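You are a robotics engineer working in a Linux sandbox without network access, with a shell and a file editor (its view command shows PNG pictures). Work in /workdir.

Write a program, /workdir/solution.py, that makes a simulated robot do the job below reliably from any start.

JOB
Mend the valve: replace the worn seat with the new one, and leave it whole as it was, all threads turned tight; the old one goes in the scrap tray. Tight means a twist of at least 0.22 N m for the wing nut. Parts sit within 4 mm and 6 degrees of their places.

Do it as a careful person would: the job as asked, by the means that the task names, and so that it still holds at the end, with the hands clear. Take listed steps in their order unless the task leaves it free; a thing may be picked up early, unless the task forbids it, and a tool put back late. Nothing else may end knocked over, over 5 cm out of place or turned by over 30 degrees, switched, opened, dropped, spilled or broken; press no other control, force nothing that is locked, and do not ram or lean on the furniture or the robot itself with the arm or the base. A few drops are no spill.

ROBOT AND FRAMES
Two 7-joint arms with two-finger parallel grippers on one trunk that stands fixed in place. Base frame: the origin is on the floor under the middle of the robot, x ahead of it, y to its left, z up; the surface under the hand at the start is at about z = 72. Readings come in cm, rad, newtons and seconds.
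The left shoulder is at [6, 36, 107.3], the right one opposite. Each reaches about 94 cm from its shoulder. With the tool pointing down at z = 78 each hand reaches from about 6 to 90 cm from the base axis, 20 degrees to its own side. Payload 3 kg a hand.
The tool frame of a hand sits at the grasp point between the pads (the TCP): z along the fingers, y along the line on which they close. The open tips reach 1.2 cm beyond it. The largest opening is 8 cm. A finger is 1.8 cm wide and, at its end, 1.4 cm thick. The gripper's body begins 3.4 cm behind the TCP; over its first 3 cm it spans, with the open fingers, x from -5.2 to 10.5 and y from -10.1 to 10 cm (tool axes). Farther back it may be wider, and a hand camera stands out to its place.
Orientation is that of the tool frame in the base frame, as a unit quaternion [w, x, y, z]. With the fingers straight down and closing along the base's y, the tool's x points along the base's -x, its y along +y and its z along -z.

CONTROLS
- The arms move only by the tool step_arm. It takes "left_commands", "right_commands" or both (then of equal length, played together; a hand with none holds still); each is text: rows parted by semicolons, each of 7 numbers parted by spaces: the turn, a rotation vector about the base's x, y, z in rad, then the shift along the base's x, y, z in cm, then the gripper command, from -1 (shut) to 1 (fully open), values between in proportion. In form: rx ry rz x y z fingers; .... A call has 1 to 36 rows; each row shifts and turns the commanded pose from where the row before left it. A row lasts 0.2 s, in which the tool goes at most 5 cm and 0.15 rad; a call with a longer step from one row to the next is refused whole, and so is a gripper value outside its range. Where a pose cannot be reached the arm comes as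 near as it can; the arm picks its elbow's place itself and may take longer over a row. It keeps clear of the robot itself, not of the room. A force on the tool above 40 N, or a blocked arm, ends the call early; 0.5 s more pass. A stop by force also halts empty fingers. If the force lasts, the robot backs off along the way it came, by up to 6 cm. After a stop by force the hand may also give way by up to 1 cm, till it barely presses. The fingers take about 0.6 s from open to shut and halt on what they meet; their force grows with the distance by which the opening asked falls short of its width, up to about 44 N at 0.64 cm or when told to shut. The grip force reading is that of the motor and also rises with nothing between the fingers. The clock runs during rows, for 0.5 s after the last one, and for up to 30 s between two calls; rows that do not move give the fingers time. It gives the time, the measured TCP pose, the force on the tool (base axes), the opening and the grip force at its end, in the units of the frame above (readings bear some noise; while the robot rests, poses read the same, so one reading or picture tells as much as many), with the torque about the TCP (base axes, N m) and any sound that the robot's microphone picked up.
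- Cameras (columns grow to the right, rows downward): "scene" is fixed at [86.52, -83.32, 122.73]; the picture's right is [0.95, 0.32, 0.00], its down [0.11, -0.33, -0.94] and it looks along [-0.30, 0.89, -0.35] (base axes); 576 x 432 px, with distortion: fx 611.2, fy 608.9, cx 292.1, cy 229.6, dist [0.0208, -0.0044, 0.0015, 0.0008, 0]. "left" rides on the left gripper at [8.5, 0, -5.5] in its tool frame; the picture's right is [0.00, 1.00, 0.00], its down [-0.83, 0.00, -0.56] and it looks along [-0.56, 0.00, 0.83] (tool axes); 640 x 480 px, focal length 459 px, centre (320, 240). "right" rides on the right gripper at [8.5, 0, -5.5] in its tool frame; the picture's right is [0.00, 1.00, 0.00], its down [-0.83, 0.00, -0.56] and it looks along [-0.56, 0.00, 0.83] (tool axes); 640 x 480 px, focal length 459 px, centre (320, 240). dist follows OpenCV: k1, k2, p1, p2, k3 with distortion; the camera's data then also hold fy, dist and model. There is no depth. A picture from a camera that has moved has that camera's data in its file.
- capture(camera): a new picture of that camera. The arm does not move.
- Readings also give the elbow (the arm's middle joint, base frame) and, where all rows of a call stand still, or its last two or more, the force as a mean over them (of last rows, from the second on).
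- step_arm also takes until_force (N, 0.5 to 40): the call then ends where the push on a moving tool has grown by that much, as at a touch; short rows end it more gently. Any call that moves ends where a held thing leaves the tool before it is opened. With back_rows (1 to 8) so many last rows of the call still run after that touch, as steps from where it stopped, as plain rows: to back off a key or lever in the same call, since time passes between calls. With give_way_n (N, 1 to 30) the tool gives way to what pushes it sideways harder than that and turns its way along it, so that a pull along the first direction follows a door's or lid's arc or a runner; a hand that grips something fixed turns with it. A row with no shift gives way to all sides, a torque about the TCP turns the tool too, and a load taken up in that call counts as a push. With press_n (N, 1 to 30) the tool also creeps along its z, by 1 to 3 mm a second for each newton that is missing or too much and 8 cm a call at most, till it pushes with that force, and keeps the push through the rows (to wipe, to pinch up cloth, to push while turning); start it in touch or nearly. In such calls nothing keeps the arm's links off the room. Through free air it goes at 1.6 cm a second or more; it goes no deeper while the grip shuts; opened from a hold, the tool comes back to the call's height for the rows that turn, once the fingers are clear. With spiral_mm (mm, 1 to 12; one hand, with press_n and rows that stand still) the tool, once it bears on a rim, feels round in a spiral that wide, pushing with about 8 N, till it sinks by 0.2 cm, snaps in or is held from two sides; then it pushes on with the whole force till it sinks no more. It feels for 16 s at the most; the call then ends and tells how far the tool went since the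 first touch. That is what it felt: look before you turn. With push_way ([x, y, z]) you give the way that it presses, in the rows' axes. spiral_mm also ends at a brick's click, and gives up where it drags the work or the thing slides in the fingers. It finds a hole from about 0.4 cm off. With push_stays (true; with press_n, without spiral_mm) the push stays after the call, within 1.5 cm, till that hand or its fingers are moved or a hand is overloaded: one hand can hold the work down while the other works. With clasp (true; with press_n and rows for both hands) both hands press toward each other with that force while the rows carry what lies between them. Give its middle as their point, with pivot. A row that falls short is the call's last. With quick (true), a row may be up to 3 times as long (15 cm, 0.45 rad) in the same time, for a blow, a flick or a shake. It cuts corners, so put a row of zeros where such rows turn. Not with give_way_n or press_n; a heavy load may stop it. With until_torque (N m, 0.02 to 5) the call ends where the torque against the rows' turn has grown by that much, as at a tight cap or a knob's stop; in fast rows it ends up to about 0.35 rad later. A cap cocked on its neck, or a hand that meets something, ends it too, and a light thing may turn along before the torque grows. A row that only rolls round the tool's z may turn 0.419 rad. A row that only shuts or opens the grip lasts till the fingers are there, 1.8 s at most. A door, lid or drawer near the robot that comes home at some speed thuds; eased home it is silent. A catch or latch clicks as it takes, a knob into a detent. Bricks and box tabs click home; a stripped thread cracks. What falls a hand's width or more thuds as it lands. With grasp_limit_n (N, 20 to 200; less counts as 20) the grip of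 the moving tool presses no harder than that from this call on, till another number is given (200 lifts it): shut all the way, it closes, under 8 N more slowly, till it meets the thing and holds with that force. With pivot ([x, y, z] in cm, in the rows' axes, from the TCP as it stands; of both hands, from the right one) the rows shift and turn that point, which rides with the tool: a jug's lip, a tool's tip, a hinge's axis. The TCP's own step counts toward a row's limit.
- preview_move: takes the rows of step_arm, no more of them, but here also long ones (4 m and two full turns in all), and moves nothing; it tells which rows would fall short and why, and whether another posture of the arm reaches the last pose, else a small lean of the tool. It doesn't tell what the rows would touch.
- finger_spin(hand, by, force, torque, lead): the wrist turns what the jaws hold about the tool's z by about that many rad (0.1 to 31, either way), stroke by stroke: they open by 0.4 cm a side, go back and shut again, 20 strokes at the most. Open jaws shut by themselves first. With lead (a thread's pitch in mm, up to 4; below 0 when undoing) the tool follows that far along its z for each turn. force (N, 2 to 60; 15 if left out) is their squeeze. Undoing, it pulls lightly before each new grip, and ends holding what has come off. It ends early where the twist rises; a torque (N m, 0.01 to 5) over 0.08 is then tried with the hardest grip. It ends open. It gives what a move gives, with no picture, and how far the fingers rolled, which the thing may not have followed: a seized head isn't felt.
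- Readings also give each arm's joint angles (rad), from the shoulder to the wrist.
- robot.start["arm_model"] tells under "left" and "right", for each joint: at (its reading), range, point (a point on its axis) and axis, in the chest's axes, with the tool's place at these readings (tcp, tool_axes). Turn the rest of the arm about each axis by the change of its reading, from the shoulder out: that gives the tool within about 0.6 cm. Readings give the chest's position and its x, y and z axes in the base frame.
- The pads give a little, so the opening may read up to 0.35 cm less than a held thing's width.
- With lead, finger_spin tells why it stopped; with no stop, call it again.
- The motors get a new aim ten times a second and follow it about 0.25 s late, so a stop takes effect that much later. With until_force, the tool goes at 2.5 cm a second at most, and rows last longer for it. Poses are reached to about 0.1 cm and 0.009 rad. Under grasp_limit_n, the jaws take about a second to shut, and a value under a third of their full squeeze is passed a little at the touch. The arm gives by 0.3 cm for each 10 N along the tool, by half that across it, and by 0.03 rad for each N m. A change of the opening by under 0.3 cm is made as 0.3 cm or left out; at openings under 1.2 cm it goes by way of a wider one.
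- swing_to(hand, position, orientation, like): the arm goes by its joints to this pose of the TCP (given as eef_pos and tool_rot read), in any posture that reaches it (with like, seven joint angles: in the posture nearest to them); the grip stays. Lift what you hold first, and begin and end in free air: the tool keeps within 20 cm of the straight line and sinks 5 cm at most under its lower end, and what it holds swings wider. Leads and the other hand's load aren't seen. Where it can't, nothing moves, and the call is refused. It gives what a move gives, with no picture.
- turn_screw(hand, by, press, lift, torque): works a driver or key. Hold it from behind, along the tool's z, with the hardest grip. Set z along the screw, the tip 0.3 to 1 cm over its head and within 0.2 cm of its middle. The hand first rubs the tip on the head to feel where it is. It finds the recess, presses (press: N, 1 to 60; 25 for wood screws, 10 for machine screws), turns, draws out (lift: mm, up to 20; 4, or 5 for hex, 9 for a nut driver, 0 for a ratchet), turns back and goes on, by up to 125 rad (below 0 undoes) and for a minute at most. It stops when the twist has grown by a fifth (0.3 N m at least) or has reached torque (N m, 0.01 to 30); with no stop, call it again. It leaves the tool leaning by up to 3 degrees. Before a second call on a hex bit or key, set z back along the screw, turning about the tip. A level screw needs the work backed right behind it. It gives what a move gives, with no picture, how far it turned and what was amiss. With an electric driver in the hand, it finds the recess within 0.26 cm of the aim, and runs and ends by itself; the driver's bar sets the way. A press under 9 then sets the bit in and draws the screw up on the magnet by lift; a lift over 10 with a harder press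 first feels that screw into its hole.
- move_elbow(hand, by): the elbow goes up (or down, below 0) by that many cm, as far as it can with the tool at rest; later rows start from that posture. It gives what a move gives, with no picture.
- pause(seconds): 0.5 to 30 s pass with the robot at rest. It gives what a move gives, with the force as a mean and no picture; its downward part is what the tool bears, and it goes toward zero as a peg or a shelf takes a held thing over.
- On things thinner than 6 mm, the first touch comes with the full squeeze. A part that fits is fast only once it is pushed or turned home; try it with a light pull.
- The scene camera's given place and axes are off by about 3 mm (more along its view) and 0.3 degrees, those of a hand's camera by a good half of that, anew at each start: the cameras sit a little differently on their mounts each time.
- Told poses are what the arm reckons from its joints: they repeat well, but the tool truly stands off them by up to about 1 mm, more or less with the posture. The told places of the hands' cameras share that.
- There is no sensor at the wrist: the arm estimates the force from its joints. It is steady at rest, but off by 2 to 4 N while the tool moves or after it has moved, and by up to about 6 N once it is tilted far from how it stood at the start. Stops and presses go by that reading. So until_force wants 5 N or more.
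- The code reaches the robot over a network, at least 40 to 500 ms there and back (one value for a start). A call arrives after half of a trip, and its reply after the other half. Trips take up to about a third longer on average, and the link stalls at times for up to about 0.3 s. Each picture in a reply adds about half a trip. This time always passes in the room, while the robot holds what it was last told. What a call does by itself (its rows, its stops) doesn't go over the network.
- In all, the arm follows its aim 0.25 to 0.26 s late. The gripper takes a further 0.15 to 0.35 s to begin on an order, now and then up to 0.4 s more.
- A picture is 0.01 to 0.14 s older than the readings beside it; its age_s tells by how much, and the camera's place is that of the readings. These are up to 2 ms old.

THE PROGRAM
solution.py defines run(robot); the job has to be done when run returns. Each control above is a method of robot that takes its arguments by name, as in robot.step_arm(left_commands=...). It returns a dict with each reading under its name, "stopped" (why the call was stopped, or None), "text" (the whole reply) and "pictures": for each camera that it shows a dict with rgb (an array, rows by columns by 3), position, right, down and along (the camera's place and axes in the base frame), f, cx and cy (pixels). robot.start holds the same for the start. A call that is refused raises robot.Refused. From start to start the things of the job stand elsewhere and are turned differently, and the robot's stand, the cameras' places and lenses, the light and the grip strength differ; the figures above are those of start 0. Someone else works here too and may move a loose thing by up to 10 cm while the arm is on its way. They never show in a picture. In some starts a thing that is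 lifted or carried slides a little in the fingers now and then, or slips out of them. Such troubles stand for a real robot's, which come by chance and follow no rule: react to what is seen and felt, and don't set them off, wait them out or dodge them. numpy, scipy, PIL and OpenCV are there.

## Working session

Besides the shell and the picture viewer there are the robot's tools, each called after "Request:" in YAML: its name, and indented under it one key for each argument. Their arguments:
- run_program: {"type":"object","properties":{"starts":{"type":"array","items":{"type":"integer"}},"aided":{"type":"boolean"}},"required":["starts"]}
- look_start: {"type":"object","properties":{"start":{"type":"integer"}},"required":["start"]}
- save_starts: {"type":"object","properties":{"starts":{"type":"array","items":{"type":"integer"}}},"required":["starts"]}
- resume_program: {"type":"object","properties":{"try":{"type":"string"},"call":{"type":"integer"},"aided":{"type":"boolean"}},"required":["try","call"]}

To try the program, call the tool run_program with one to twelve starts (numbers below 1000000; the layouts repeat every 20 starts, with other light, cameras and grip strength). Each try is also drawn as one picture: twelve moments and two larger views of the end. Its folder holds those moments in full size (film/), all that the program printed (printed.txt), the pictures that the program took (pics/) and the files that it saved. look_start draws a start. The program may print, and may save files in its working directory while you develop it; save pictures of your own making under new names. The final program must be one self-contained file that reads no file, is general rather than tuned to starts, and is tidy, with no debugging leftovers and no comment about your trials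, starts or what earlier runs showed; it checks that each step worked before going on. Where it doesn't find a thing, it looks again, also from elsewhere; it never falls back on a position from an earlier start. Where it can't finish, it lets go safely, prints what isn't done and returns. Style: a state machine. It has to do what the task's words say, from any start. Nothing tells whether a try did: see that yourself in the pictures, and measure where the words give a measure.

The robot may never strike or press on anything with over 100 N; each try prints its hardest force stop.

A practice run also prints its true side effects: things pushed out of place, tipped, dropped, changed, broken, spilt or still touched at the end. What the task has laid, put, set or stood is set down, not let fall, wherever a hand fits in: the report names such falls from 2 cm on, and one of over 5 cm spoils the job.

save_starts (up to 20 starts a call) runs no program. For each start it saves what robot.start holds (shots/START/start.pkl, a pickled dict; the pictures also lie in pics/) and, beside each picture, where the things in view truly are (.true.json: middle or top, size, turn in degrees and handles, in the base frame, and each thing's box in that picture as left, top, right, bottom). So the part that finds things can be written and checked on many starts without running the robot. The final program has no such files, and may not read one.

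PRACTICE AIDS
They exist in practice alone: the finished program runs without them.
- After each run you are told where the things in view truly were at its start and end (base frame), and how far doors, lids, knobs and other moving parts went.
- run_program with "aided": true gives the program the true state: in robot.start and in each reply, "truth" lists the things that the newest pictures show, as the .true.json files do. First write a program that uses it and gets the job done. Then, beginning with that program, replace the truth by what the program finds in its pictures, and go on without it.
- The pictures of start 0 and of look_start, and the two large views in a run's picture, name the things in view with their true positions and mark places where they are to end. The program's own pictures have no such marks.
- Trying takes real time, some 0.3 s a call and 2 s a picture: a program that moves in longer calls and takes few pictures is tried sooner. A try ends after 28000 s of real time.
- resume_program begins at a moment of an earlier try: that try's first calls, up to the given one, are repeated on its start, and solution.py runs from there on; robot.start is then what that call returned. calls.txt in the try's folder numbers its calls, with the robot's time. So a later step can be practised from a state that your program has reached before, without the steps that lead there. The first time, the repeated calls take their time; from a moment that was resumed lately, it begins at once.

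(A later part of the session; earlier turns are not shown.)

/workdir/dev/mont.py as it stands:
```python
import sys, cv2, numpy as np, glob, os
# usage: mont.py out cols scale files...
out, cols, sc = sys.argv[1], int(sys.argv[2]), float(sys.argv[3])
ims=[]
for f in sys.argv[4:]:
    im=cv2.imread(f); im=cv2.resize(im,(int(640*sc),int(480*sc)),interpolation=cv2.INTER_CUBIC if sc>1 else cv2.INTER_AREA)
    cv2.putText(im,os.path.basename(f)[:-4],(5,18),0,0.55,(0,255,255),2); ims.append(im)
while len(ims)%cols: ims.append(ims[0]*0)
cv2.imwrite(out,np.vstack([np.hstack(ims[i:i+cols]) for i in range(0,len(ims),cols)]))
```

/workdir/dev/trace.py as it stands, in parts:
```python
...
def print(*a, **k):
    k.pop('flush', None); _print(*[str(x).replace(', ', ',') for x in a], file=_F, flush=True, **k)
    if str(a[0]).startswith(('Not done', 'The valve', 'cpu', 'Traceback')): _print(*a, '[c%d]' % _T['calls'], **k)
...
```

```bash
cd /workdir && grep -v "^    search\|choose" runs/019_start5/trace.txt | grep -m1 -B16 -A26 "has shifted" | cut -c1-200
```

```text
      c292 t580 r n2  p[66.98,-7.67,85.71] err[-0.02,-0.03,-0.01] roll-0.43 w4.90 F[1,1,0] M0.20
      c293 t582 r n5 f15 p[66.99,-7.64,87.65] err[-0.01,0.0,-0.07] roll-0.43 w4.90 F[2,0,0] M0.15
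      c294 t583 r n2  p[67.0,-7.75,92.67] err[0.0,-0.11,-0.05] roll-0.43 w4.90 F[-1,0,-1] M0.01
    sight c295 cover 0.89 [66.94,-7.67,82.3] yaw-45 tilt0.4 d[-0.06,-0.07,0.01] [([67.0,-7.7,84.9],-45.0,0)]
== c295 t583 locate first wing nut valve
      c296 t585 r n7  p[51.78,-12.92,80.47] err[-0.02,0.01,0.03] roll-1.27 w3.09 F[0,0,-2] M0.21
    sight c297 first wing nut 0.71 [51.8,-12.97,71.98] yaw-0 tilt0.0 d[0.0,-0.04,-0.0] [([51.9,-13.0,73.2],-1.0,0),([57.8,-14.8,72.9],-77.0,90)]
      c298 t586 r n1  p[51.82,-12.94,80.46] err[0.02,0.03,0.03] roll-1.26 w3.09 F[-1,-1,1] M0.16
== c298 t586 grasp first wing nut valve
      c299 t590 r n15 f8 p[51.86,-12.88,73.39] err[0.06,0.09,-0.04] roll-1.26 w3.09 F[-2,-1,-1] M0.18
      c300 t591 r n2  p[51.85,-12.88,73.38] err[0.05,0.09,-0.05] roll-1.26 w1.73 F[-2,-2,-1] M0.18
== c300 t591 lift first wing nut valve
      c301 t593 r n6 f30 p[51.86,-12.94,75.88] err[0.06,0.03,-0.05] roll-1.26 w1.73 F[1,1,0] M0.10
== c301 t593 carry first wing nut valve
      c302 t600 r n35  p[62.5,-3.1,92.32] err[0.16,-0.11,0.03] roll2.26 w1.73 F[0,2,-2] M0.16
    hold c303 first wing nut 0.67 [0.01,-0.06,1.37] d[-0.04,-0.06,-0.02] rot[-0.4,-0.6,0.0] [([62.6,-3.1,92.2],-155.0,0),([57.8,-14.8,72.9],-77.0,90)]
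Trouble: the first wing nut has shifted in the fingers.
== c303 t600 back_off first wing nut valve
      c304 t603 r n7 f20 p[62.47,-3.05,95.25] err[0.05,-0.0,-0.05] roll2.27 w1.73 F[0,1,-2] M0.13
== c304 t603 carry first wing nut valve
      c305 t604 r n2  p[62.47,-3.03,92.24] err[0.09,0.01,-0.02] roll2.09 w1.73 F[1,-1,-1] M0.14
    hold c306 first wing nut 0.70 [-0.01,-0.07,1.34] d[-0.02,-0.02,-0.03] rot[-0.2,-0.0,-0.0] [([62.5,-3.0,92.1],-165.0,1),([57.8,-14.8,72.9],-77.0,90)]
      c307 t605 r n1  p[62.39,-3.07,92.26] err[-0.02,-0.01,0.03] roll2.10 w1.73 F[1,-2,-1] M0.17
== c307 t605 fit first wing nut valve
      c308 t607 r n8 f8 p[62.4,-3.15,88.38] err[-0.01,-0.09,-0.05] roll2.10 w1.73 F[0,2,2] M0.22
      c309 t610 r n17 f6 p[62.38,-3.02,85.24] err[-0.03,0.04,0.0] roll2.09 w1.73 F[1,0,-1] M0.06 STOP
== c309 t610 start_thread first wing nut valve
      c310 t611 r n1  p[62.38,-3.02,85.24] err[-0.03,0.04,0.15] roll2.09 w1.73 F[-3,-2,2] M0.06
      c311 t613 r n8 t0.45 p[62.38,-2.98,85.22] err[0.1,0.07,0.15] roll1.09 w1.73 F[4,2,1] M0.32
      c312 t614 r n2  p[62.37,-2.98,85.22] err[0.09,0.07,-0.3] roll1.09 w1.73 F[6,4,-7] M0.35
      c313 t615 r n1  p[62.38,-2.98,85.22] err[0.1,0.07,0.15] roll1.09 w1.73 F[4,2,1] M0.37
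== c313 t615 run_down first wing nut valve
      c314 t617 r n8 t0.45 p[62.42,-2.98,85.16] err[-0.05,-0.1,0.15] roll-1.98 w1.73 F[-4,-4,1] M0.29
      c315 t622 r n15  p[62.33,-2.96,85.26] err[-0.06,0.02,0.0] roll1.17 w1.73 F[-2,0,-2] M0.40
      c316 t624 r n9 t0.45 p[62.42,-2.99,85.16] err[-0.0,-0.0,-0.04] roll-1.98 w1.73 F[-3,-1,-3] M0.09
      c317 t628 r n15  p[62.39,-2.97,85.16] err[0.01,0.01,-0.04] roll1.17 w1.73 F[-1,-2,-2] M0.02
      c318 t632 r n9 t0.45 p[62.4,-2.97,85.09] err[0.02,0.01,-0.03] roll-1.97 w1.73 F[1,0,-1] M0.07
      c319 t636 r n15  p[62.41,-2.98,85.16] err[0.02,-0.01,0.03] roll1.17 w1.70 F[-2,-1,1] M-0.04
      c320 t640 r n9 t0.45 p[62.37,-2.96,85.06] err[-0.01,0.01,-0.02] roll-1.98 w1.70 F[-4,-3,0] M0.17
      c321 t644 r n15  p[62.39,-2.98,85.05] err[0.0,-0.01,-0.02] roll1.17 w1.73 F[0,-1,2] M0.11
      c322 t647 r n9 t0.45 p[62.39,-2.96,84.96] err[0.0,0.01,-0.04] roll-1.98 w1.73 F[-4,-1,0] M-0.04
      c323 t652 r n15  p[62.37,-2.96,84.92] err[-0.02,0.01,-0.09] roll1.17 w1.73 F[-2,-3,1] M0.20
      c324 t654 r n9 t0.45 p[62.42,-2.99,84.83] err[0.02,-0.01,-0.07] roll-1.98 w1.73 F[-3,0,-1] M0.04
```

```bash
cd /workdir && awk 'NR>132' runs/019_start10/trace.txt | grep -A3 "unscrew\|sight.*second" | grep -v "^--\|^==" | head -48 | cut -c1-150 | sed 's/(the readings.*//' | grep -v "n[125] \|n15 f8"; grep -n -B3 -A6 -m1 "lift second" runs/019_start10/trace.txt | cut -c1-150; python3 - <<'E'
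import pickle
L=pickle.load(open('/workdir/runs/019_start10/log.pkl','rb'))['log']
for i in (89,):
    print(L[i][1]); print(L[i][2]['text'][:900])
E
```

```text
      ! 101 ['stopped in row 8 (right hand): the held thing left the tool; the commanded pose is now the measured one']
      c101 t314 r n9  p[76.29,-10.49,85.54] err[0.0,0.0,0.0] roll1.38 w0.00 F[1,-3,0] M-0.06 STOP
Trouble: the second wing nut would not turn.
    sight c106 second wing nut 0.71 [75.23,-8.75,83.97] yaw3 tilt0.0 d[-0.08,0.01,0.0] [([66.0,0.5,84.3],-45.0,0),([75.3,-8.8,85.1],3.0,0)]
    sight c108 second wing nut 0.73 [75.28,-8.75,83.86] yaw3 tilt0.0 d[-0.03,0.02,-0.1] [([66.0,0.5,84.3],-45.0,0),([75.3,-8.8,85.1],3.0,0)]
      ! 112 ['stopped in row 6 (right hand): the held thing left the tool; the commanded pose is now the measured one']
      c112 t335 r n8  p[75.9,-10.4,85.47] err[0.0,0.0,0.0] roll0.72 w0.00 F[2,-5,0] M-0.12 STOP
Trouble: the second wing nut would not turn.
    sight c117 second wing nut 0.57 [75.24,-8.76,83.98] yaw-178 tilt0.0 d[-0.08,0.01,-0.03] [([66.0,0.5,84.3],-45.0,0),([75.3,-8.8,85.1],3.0,0)]
      c118 t349 r n10  p[75.38,-8.71,92.45] err[0.07,0.06,-0.0] roll-1.12 w3.10 F[1,0,1] M-0.03
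    sight c119 second wing nut 0.73 [75.27,-8.78,83.89] yaw-178 tilt0.0 d[-0.04,-0.01,-0.11] [([66.0,0.5,84.3],-45.0,0),([75.3,-8.8,85.1],3.0,0)]
      ! 123 ['stopped in row 7 (right hand): the held thing left the tool; the commanded pose is now the measured one']
      c123 t359 r n8  p[76.34,-10.5,85.53] err[0.0,0.0,0.0] roll1.46 w0.00 F[2,0,-1] M-0.11 STOP
Trouble: the second wing nut would not turn.
    sight c128 second wing nut 0.67 [75.21,-8.75,83.99] yaw3 tilt0.0 d[-0.11,0.01,-0.06] [([66.0,0.5,84.3],-45.0,0),([75.3,-8.8,85.1],3.0,0)]
    sight c130 second wing nut 0.72 [75.27,-8.76,83.92] yaw3 tilt0.0 d[-0.05,0.01,-0.13] [([66.0,0.5,84.3],-45.0,0),([75.3,-8.8,85.1],3.0,0)]
      ! 134 ['stopped in row 6 (right hand): the force on the tool passed its limit at 44 N 
      c134 t379 r n8  p[75.7,-10.47,85.54] err[0.0,0.0,0.0] roll0.65 w0.00 F[0,-6,1] M-0.23 STOP
Trouble: the second wing nut would not turn.
    sight c139 second wing nut 0.55 [75.24,-8.67,84.09] yaw-180 tilt0.0 d[-0.08,0.1,0.0] [([66.0,0.5,84.3],-45.0,0),([75.3,-8.8,85.1],1.0,0)]
      c140 t393 r n10  p[75.36,-8.76,92.53] err[0.04,0.01,-0.01] roll-1.15 w3.10 F[1,0,1] M-0.05
    sight c141 second wing nut 0.72 [75.27,-8.78,83.94] yaw-179 tilt0.0 d[-0.06,-0.01,-0.15] [([66.0,0.5,84.3],-45.0,0),([75.3,-8.8,85.1],1.0,0)]
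      ! 145 ['stopped in row 6 (right hand): the force on the tool passed its limit at 44 N 
      c145 t403 r n8  p[75.09,-10.51,85.45] err[0.0,0.0,0.0] roll0.44 w0.00 F[2,-4,-1] M0.09 STOP
Trouble: the second wing nut would not turn.
    sight c150 second wing nut 0.57 [75.25,-8.93,84.16] yaw-12 tilt0.0 d[-0.08,-0.17,0.04] [([66.0,0.5,84.3],-45.0,0),([75.3,-8.8,85.1],-11.0,0)]
      c151 t412 r n13  p[75.25,-8.73,92.52] err[-0.07,0.04,-0.05] roll-1.37 w3.10 F[1,0,0] M0.05
    sight c152 second wing nut 0.72 [75.26,-8.75,83.96] yaw-12 tilt0.0 d[-0.06,0.01,-0.17] [([66.0,0.5,84.3],-45.0,0),([75.3,-8.8,85.1],-11.0,0)]
      c156 t422 r n9  p[75.3,-8.8,85.6] err[-0.02,-0.03,-0.04] roll1.98 w1.70 F[1,-1,1] M-0.22
    sight c166 second wing nut 0.75 [59.56,-15.79,72.04] yaw179 tilt0.0 d[-0.05,-0.01,-0.0] [([66.0,0.5,84.3],-45.0,0),([59.6,-15.8,73.2],180.0,0)]
      c167 t448 r n36  p[65.98,0.48,91.59] err[0.1,-0.07,0.0] roll-2.10 w3.10 F[-1,-2,0] M-0.12
      c172 t459 r n11  p[65.9,0.55,84.58] err[0.02,-0.0,-0.09] roll1.98 w1.70 F[-2,2,1] M-0.12
      c173 t463 r n15  p[65.99,0.57,84.63] err[0.07,0.03,-0.04] roll-1.17 w1.70 F[1,2,0] M0.00
      c174 t466 r n9  p[65.96,0.53,84.69] err[0.08,-0.0,-0.02] roll1.97 w1.70 F[1,2,2] M-0.12
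    sight c478 second wing nut 0.73 [59.59,-15.73,72.03] yaw180 tilt0.0 d[0.03,0.06,-0.0] [([66.0,0.5,84.3],-9.0,0),([59.6,-15.8,73.2],180.0,0)]
60-      c51 t139 r n15  p[75.34,-8.78,85.47] err[0.03,-0.01,0.18] roll-1.17 w1.70 F[1,-1,0] M0.02
61-      c52 t143 r n9  p[75.29,-8.73,85.54] err[0.0,0.04,0.1] roll1.97 w1.70 F[0,-2,2] M0.03
62-      c53 t144 r n2  p[75.23,-8.74,85.9] err[-0.06,0.03,0.01] roll1.97 w1.70 F[0,-1,0] M-0.07
63:== c53 t144 lift second wing nut bench
64-      c54 t146 r n6 f30 p[75.22,-8.75,88.42] err[-0.07,0.02,0.03] roll1.97 w1.70 F[0,-1,-1] M-0.09
65-== c54 t146 carry second wing nut bench
66-Made slip: second wing nut to bench at row 0 of 13,foot [6.7,0.2,16.2]
67-      c56 t150 r n3  p[72.59,-9.87,89.94] err[-0.06,0.07,0.05] roll1.97 w2.59 F[1,-1,0] M0.06
68-      c58 t154 r n3  p[72.59,-9.88,89.94] err[-0.06,0.06,0.05] roll1.97 w0.00 F[1,-1,0] M0.07
69-Trouble: the second wing nut slipped out of the fingers.
{'right_commands': '0.00000 -0.00000 0.38822 0.00000 0.00000 0.00772 -1.00000; 0.00000 -0.00000 0.38822 0.00000 0.00000 0.00772 -1.00000; 0.00000 -0.00000 0.38822 0.00000 0.00000 0.00772 -1.00000; 0.00000 -0.00000 0.38822 0.00000 0.00000 0.00772 -1.00000; 0.00000 0.00000 0.38822 0.00000 0.00000 0.00772 -1.00000; 0.00000 0.00000 0.38822 0.00000 0.00000 0.00772 -1.00000; 0.00000 0.00000 0.38822 0.00000 0.00000 0.00772 -1.00000; 0.00000 0.00000 0.38822 0.00000 0.00000 0.00772 -1.00000'}
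clock: 293.5
left_eef_pos: [39.94, 35.93, 110.03]
left_tool_rot: [0.0, 0.001, 1.0, 0.001]
left_ft_force: [-0.3, 0.6, 0.9]
left_moment: [-0.11, 0.0, -0.23]
left_grip_width: 8.0
left_gripper_force: 0.1
left_joint angles: [0.119, -0.689, -0.099, 2.628, -0.07, 1.201, 0.065]
left_elbow: [-7.6, 38.4, 136.92]
right_eef_pos: [75.11, -10.57, 85.18]
right_tool_rot: [0.007, 0.721, -0.693, 0.002]
right_ft_force: [3.7, -5.7, 1.7]
right_moment: [0.02, 0.27, -0.14]
right_grip_width: 0.0
right_gripper_force: 29.3
right_joint angles: [-0.028, 0.937, 0.539, 1.332, -0.518, 1.023, -1.004]
right_elbow: [35.79, -32.62, 120.3]
right joints allow a turn about the tool's z of: [3.491, -2.793]
chest position: [-0.0, -0.01, 107.31]
chest axes: [[1.0, 0.0001, 0.0], [-0.0001, 1.0, 0.0001], [0.0, -0.0001, 1.0]]
stops so far: 1, the hardest at 42 N
stopped in row 6 (right hand): the force on the tool passed its limit 
```

```bash
cd /workdir && grep -v "^    search\|choose" runs/019_start19/trace.txt | grep -m1 -A62 "Found: poppet" | grep -v " n[1259] .*M[-0-9.]*$" | cut -c1-215; ls runs/019_start19/ov* | tail -32 | head -22 | tr '\n' ' '; ls runs/019_start9/ov*  | sed -n '14,30p' | tr '\n' ' '; grep "Found" runs/019_start9/trace.txt | cut -c1-200 | head -3
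```

```text
Found: poppet askew [61.47,10.7,73.89] yaw105 tilt102.8 uvz[-22.0,8.9,1.9] cpu27 [64.5,11.5,73.2] [([64.3,11.6,73.2],82.0,103)]
    seek score 0.70
== c228 t489 locate poppet bench
      c229 t493 r n14  p[65.87,11.79,80.49] err[0.05,-0.04,-0.01] roll1.91 w2.57 F[-4,1,-3] M-0.35 pitch-0.50 joints[0.1,1.1,0.7,1.5,-1.4,0.6,-1.9] j7roll-1.15
    sight c230 poppet 0.61 [61.26,11.05,73.89] yaw105 tilt103.3 d[-0.21,0.35,-0.0] [([64.3,11.6,73.2],82.0,103)]
      c231 t494 r n1  p[65.64,12.1,80.47] err[0.04,-0.08,-0.03] roll1.90 w2.57 F[-6,1,-2] M-0.10 pitch-0.50 joints[0.1,1.1,0.7,1.5,-1.4,0.6,-1.9] j7roll-1.15
== c231 t494 grasp poppet bench
      c232 t498 r n15 f8 p[65.7,12.18,74.11] err[0.1,0.0,-0.0] roll1.88 w2.57 F[-3,0,-2] M-0.09 pitch-0.50 joints[0.2,1.2,0.6,1.4,-1.5,0.5,-1.9] j7roll-1.10 STOP
Trouble: the fingers met something over the poppet.
== c232 t498 back_off poppet bench
      c233 t499 r n2  p[65.71,12.18,74.12] err[0.11,0.0,0.01] roll1.88 w2.57 F[-3,0,-2] M-0.08 pitch-0.50 joints[0.2,1.2,0.6,1.4,-1.5,0.5,-1.9] j7roll-1.10
      c234 t501 r n5 f15 p[65.67,12.11,76.15] err[0.07,-0.07,0.04] roll1.89 w2.57 F[-4,2,-3] M-0.27 pitch-0.50 joints[0.2,1.1,0.6,1.4,-1.5,0.6,-1.9] j7roll-1.12
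      c235 t502 r n2  p[65.64,12.09,81.11] err[0.04,-0.09,-0.0] roll1.91 w2.57 F[-3,0,-2] M-0.20 pitch-0.49 joints[0.1,1.0,0.7,1.5,-1.4,0.6,-2.0] j7roll-1.17
== c235 t502 seek poppet bench
      c236 t503 r n4  p[63.74,12.0,89.45] err[-0.02,0.04,0.03] roll2.02 w7.97 F[-2,0,-2] M-0.19
      c238 t506 r n12  p[62.26,8.48,89.52] err[0.08,-0.07,0.1] roll0.46 w7.97 F[-4,-1,-1] M-0.13
      c242 t527 r n14  p[62.05,11.74,90.94] err[-0.02,0.01,0.0] roll2.36 w7.97 F[-4,-2,-2] M-0.19
      c244 t531 r n6  p[66.87,12.15,87.65] err[-0.07,0.01,-0.05] roll1.87 w7.97 F[-3,0,-1] M-0.12
      c246 t534 r n12  p[64.95,8.96,87.76] err[0.14,-0.09,0.06] roll0.31 w7.97 F[-4,-2,0] M-0.13
Found: poppet askew [61.35,10.97,73.87] yaw105 tilt102.8 uvz[-22.3,9.0,1.9] cpu18 [64.4,11.8,73.2] [([64.3,11.6,73.2],82.0,103)]
    seek score 0.63
== c247 t534 locate poppet bench
      c248 t540 r n21  p[65.54,12.2,80.41] err[-0.15,0.09,-0.07] roll1.68 w2.60 F[-4,0,-2] M-0.19 pitch-0.50 joints[0.2,1.0,0.6,1.5,-1.3,0.6,-1.8] j7roll-0.99
    sight c249 poppet 0.65 [61.2,11.04,73.88] yaw105 tilt102.5 d[-0.15,0.07,0.0] [([64.3,11.6,73.2],82.0,103)]
      c250 t541 r n1  p[65.56,12.16,80.4] err[0.02,-0.02,-0.08] roll1.68 w2.60 F[-4,0,-1] M-0.24 pitch-0.50 joints[0.2,1.0,0.6,1.5,-1.3,0.6,-1.8] j7roll-0.99
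== c250 t541 grasp poppet bench
      c251 t545 r n15 f8 p[65.55,12.18,74.35] err[0.01,0.0,0.0] roll1.64 w2.60 F[-5,-1,-2] M-0.15 pitch-0.50 joints[0.3,1.1,0.5,1.4,-1.4,0.6,-1.7] j7roll-0.92 STOP
Trouble: the fingers met something over the poppet.
== c251 t545 back_off poppet bench
      c252 t546 r n2  p[65.54,12.18,74.35] err[0.0,0.0,0.0] roll1.64 w2.60 F[-5,-1,-2] M-0.14 pitch-0.50 joints[0.3,1.1,0.5,1.4,-1.4,0.6,-1.7] j7roll-0.92
      c253 t547 r n5 f15 p[65.53,12.19,76.44] err[-0.01,0.01,0.09] roll1.65 w2.60 F[-4,-1,-1] M-0.23 pitch-0.50 joints[0.3,1.1,0.5,1.4,-1.4,0.6,-1.7] j7roll-0.93
      c254 t548 r n2  p[65.52,12.14,81.37] err[-0.02,-0.04,0.02] roll1.68 w2.60 F[-4,0,-1] M-0.24 pitch-0.50 joints[0.2,1.0,0.6,1.5,-1.3,0.6,-1.8] j7roll-0.98
== c254 t548 seek poppet bench
      c255 t550 r n4  p[63.79,11.53,89.49] err[-0.03,0.03,0.07] roll1.84 w7.96 F[-2,-1,0] M-0.13
      c257 t553 r n12  p[61.63,8.38,89.47] err[-0.02,-0.04,0.05] roll0.28 w7.96 F[-1,0,0] M-0.06
      c261 t574 r n16  p[62.01,11.75,90.93] err[0.01,0.03,-0.01] roll2.36 w7.96 F[-3,-1,-2] M0.00
      c263 t578 r n6  p[66.94,12.49,87.72] err[-0.05,-0.01,-0.01] roll1.87 w7.96 F[-2,0,-2] M0.04
      c265 t581 r n12  p[64.86,9.39,87.77] err[-0.0,-0.01,0.04] roll0.31 w7.96 F[-4,1,-2] M-0.15
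Found: poppet askew [61.48,10.91,73.96] yaw105 tilt102.0 uvz[-22.2,9.1,1.9] cpu18 [64.5,11.7,73.3] [([64.3,11.6,73.2],82.0,103)]
    seek score 0.64
== c266 t581 locate poppet bench
      c267 t587 r n22  p[65.81,12.15,80.6] err[-0.0,0.04,0.02] roll1.91 w2.52 F[-4,0,-1] M-0.10 pitch-0.50 joints[0.2,1.0,0.6,1.5,-1.3,0.5,-2.0] j7roll-1.18
    sight c268 poppet 0.65 [61.25,10.92,73.97] yaw105 tilt101.9 d[-0.23,0.01,0.0] [([64.3,11.6,73.2],82.0,103)]
      c269 t588 r n1  p[65.6,12.09,80.59] err[0.01,-0.03,0.0] roll1.91 w2.52 F[-2,0,-2] M-0.12 pitch-0.50 joints[0.2,1.0,0.6,1.5,-1.3,0.5,-2.0] j7roll-1.18
== c269 t588 grasp poppet bench
      c270 t592 r n15 f8 p[65.59,12.05,73.71] err[0.0,-0.07,0.12] roll1.87 w2.51 F[-4,-3,0] M0.14 pitch-0.50 joints[0.3,1.2,0.5,1.4,-1.4,0.5,-1.9] j7roll-1.10
      c271 t593 r n2  p[65.59,12.1,73.62] err[0.0,-0.02,0.03] roll1.87 w1.10 F[-4,-1,-1] M-0.03 pitch-0.50 joints[0.3,1.2,0.5,1.4,-1.4,0.5,-1.9] j7roll-1.10
== c271 t593 lift poppet bench
      c272 t595 r n6 f30 p[65.56,12.08,76.04] err[-0.03,-0.04,-0.05] roll1.88 w1.10 F[-5,0,-3] M-0.25 pitch-0.50 joints[0.3,1.1,0.5,1.4,-1.4,0.5,-1.9] j7roll-1.12
== c272 t595 carry poppet bench
      c273 t600 r n21  p[67.36,-1.86,82.47] err[0.04,-0.05,-0.01] roll0.48 w1.10 F[0,-3,-3] M-0.07 pitch-1.08 joints[0.6,1.1,0.2,1.2,-1.2,1.5,-0.8] j7roll-0.01
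    hold c274 poppet 0.41 [-5.42,-0.07,0.28] d[-1.65,-0.07,2.75] rot[0.7,22.5,0.5] [([66.9,-1.1,81.4],63.0,70)]
    clutter 0
      c275 t602 r n3  p[67.35,-1.8,83.98] err[0.04,0.08,0.01] roll0.58 w1.10 F[-3,-3,-2] M-0.16 pitch-0.69 joints[0.4,0.9,0.4,1.4,-1.1,1.3,-0.9] j7roll-0.10
== c275 t602 set_down poppet bench
      c276 t607 r n29 f6 p[67.36,-1.87,77.07] err[0.05,0.0,-0.0] roll0.52 w1.10 F[0,0,-2] M-0.11 pitch-0.69 joints[0.4,1.0,0.4,1.3,-1.1,1.2,-0.8] j7roll-0.06 STOP
== c276 t607 release poppet bench
      c277 t608 r n2  p[67.36,-1.87,77.06] err[0.05,0.0,-0.01] roll0.52 w2.60 F[-1,-2,-2] M-0.05 pitch-0.69 joints[0.4,1.0,0.4,1.3,-1.1,1.2,-0.8] j7roll-0.06
      c278 t609 r n5 f15 p[67.36,-1.86,78.99] err[0.05,0.01,-0.08] roll0.53 w2.60 F[-3,-3,-2] M-0.12 pitch-0.69 joints[0.4,1.0,0.4,1.3,-1.1,1.3,-0.9] j7roll-0.07
      c279 t610 r n2  p[67.38,-1.89,84.04] err[0.07,-0.02,-0.03] roll0.58 w2.60 F[-1,-2,-3] M-0.13 pitch-0.69 joints[0.4,0.9,0.4,1.4,-1.0,1.3,-0.9] j7roll-0.11
    sight c280 poppet 0.21 [65.27,1.08,72.02] yaw29 tilt0.0 d[-0.22,-0.6,-0.0] [([67.4,-1.5,73.5],23.0,96)]
runs/019_start19/ov061_c266.jpg runs/019_start19/ov062_c266.jpg runs/019_start19/ov063_c268.jpg runs/019_start19/ov064_c274.jpg runs/019_start19/ov065_c280.jpg runs/019_start19/ov066_c287.jpg runs/019_start19/ov067_c289.jpg runs/019_start19/ov068_c289.jpg runs/019_start19/ov069_c293.jpg runs/019_start19/ov070_c293.jpg runs/019_start19/ov071_c300.jpg runs/019_start19/ov072_c300.jpg runs/019_start19/ov073_c300.jpg runs/019_start19/ov074_c305.jpg runs/019_start19/ov075_c307.jpg runs/019_start19/ov076_c307.jpg runs/019_start19/ov077_c311.jpg runs/019_start19/ov078_c311.jpg runs/019_start19/ov079_c318.jpg runs/019_start19/ov080_c318.jpg runs/019_start19/ov081_c318.jpg runs/019_start19/ov082_c323.jpg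 runs/019_start9/ov014_c111.jpg runs/019_start9/ov015_c125.jpg runs/019_start9/ov016_c127.jpg runs/019_start9/ov017_c129.jpg runs/019_start9/ov018_c131.jpg runs/019_start9/ov019_c133.jpg runs/019_start9/ov020_c135.jpg runs/019_start9/ov021_c137.jpg runs/019_start9/ov022_c139.jpg runs/019_start9/ov023_c141.jpg runs/019_start9/ov024_c145.jpg runs/019_start9/ov025_c145.jpg runs/019_start9/ov026_c152.jpg runs/019_start9/ov027_c152.jpg runs/019_start9/ov028_c152.jpg runs/019_start9/ov029_c157.jpg runs/019_start9/ov030_c157.jpg Found: cover askew [68.09,61.99,72.54] yaw-4 tilt11.6 uvz[5.2,20.0,0.5] cpu54 [67.9,61.5,75.1] [([69.2,34.5,78.7],-88.0,57)]
Found: cover askew [69.09,61.8,71.32] yaw-3 tilt18.1 uvz[6.2,19.9,-0.7] cpu37 [69.1,62.6,73.8] [([69.2,34.5,78.7],-88.0,57)]
Found: cover askew [71.42,61.87,72.01] yaw-5 tilt19.8 uvz[8.5,19.9,-0.0] cpu32 [71.7,62.7,74.5] [([69.2,34.5,78.7],-88.0,57)]
```

```bash
cd /workdir && python3 dev/mont.py tmp/m.png 3 0.66 runs/019_start19/ov063_c268.jpg runs/019_start19/ov064_c274.jpg runs/019_start19/ov068_c289.jpg runs/019_start9/ov014_c111.jpg runs/019_start9/ov025_c145.jpg $(ls runs/019_start18/ov*.jpg | tail -1)
```

```text
(no output)
```

View /workdir/tmp/m.png

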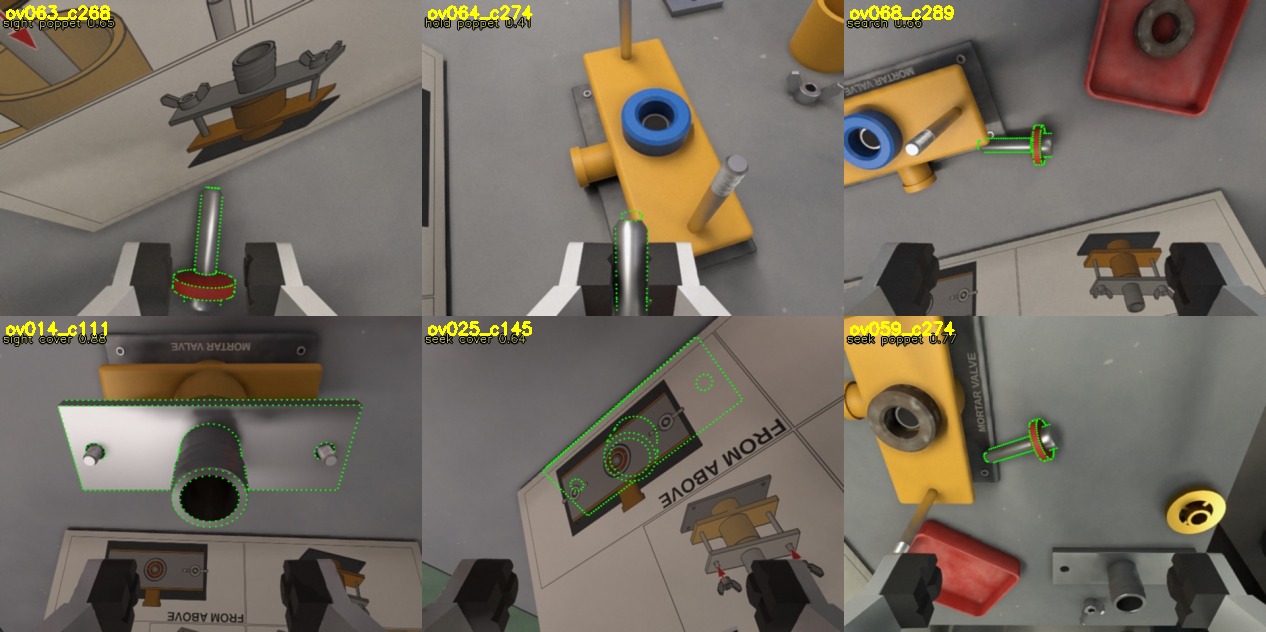

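```bash
cd /workdir && grep -B4 -A8 "Made slip: barrel" runs/019_start6/trace.txt | cut -c1-170; python3 - <<'E'
import pickle,numpy as np
L=pickle.load(open('/workdir/runs/019_start6/log.pkl','rb'))['log']
for i in range(138,150):
    r=L[i][2]
    print(i+1,L[i][0],r.get('clock'),[(t['centre'],t['tilt']) for t in r.get('truth') or [] if 'barrel' in t['name'] and 'centre' in t])
E
python3 dev/mont.py tmp/m.png 1 0.8 runs/019_start6/bare.jpg
```

```text
      c141 t354 r n2  p[70.65,-4.27,81.08] err[0.05,0.03,-0.08] roll1.20 w5.54 F[0,0,0] M0.13
== c141 t354 lift barrel bench
      c142 t356 r n6 f30 p[70.6,-4.28,83.64] err[0.0,0.02,-0.02] roll1.20 w5.54 F[1,0,0] M0.01
== c142 t356 carry barrel bench
Made slip: barrel to bench at row 9 of 14,foot [-5.5,-19.0,13.1]
      ! 143 ['heard: thud']
      ! 144 ['heard: thud,thud']
      c144 t362 r n12  p[53.24,-13.69,87.6] err[0.0,0.1,-0.03] roll1.22 w6.35 F[-1,0,1] M0.18
      c146 t366 r n3  p[53.24,-13.69,87.6] err[0.0,0.1,-0.03] roll1.22 w0.00 F[-1,0,1] M0.18
Trouble: the barrel slipped out of the fingers.
== c146 t366 draw_back barrel bench
      c147 t368 r n9 f15 p[53.27,-13.74,91.56] err[0.03,0.05,-0.07] roll1.22 w0.00 F[-1,0,0] M0.00
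      c148 t370 r n2  p[53.28,-13.73,91.56] err[0.04,0.06,-0.07] roll1.22 w7.95 F[-1,0,0] M0.00
139 step_arm 348.5 [([70.6, -4.2, 79.0], 0)]
140 step_arm 352.3 [([70.6, -4.2, 79.0], 0)]
141 step_arm 354.4 [([70.6, -4.2, 79.0], 0)]
142 step_arm 356.4 [([70.6, -4.2, 81.5], 0)]
143 step_arm 360.2 [([55.1, -23.0, 74.8], 90)]
144 pause 362.0 [([-3.5, -38.1, 4.0], 60)]
145 step_arm 364.0 [([-75.8, -55.8, 2.8], 90)]
146 pause 365.8 [([-108.9, -60.2, 2.8], 90)]
147 step_arm 368.4 [([-108.9, -60.2, 2.8], 90)]
148 step_arm 370.2 [([-108.9, -60.2, 2.8], 90)]
149 step_arm 371.4 [([-108.9, -60.2, 2.8], 90)]
150 capture None [([-108.9, -60.2, 2.8], 90)]
```

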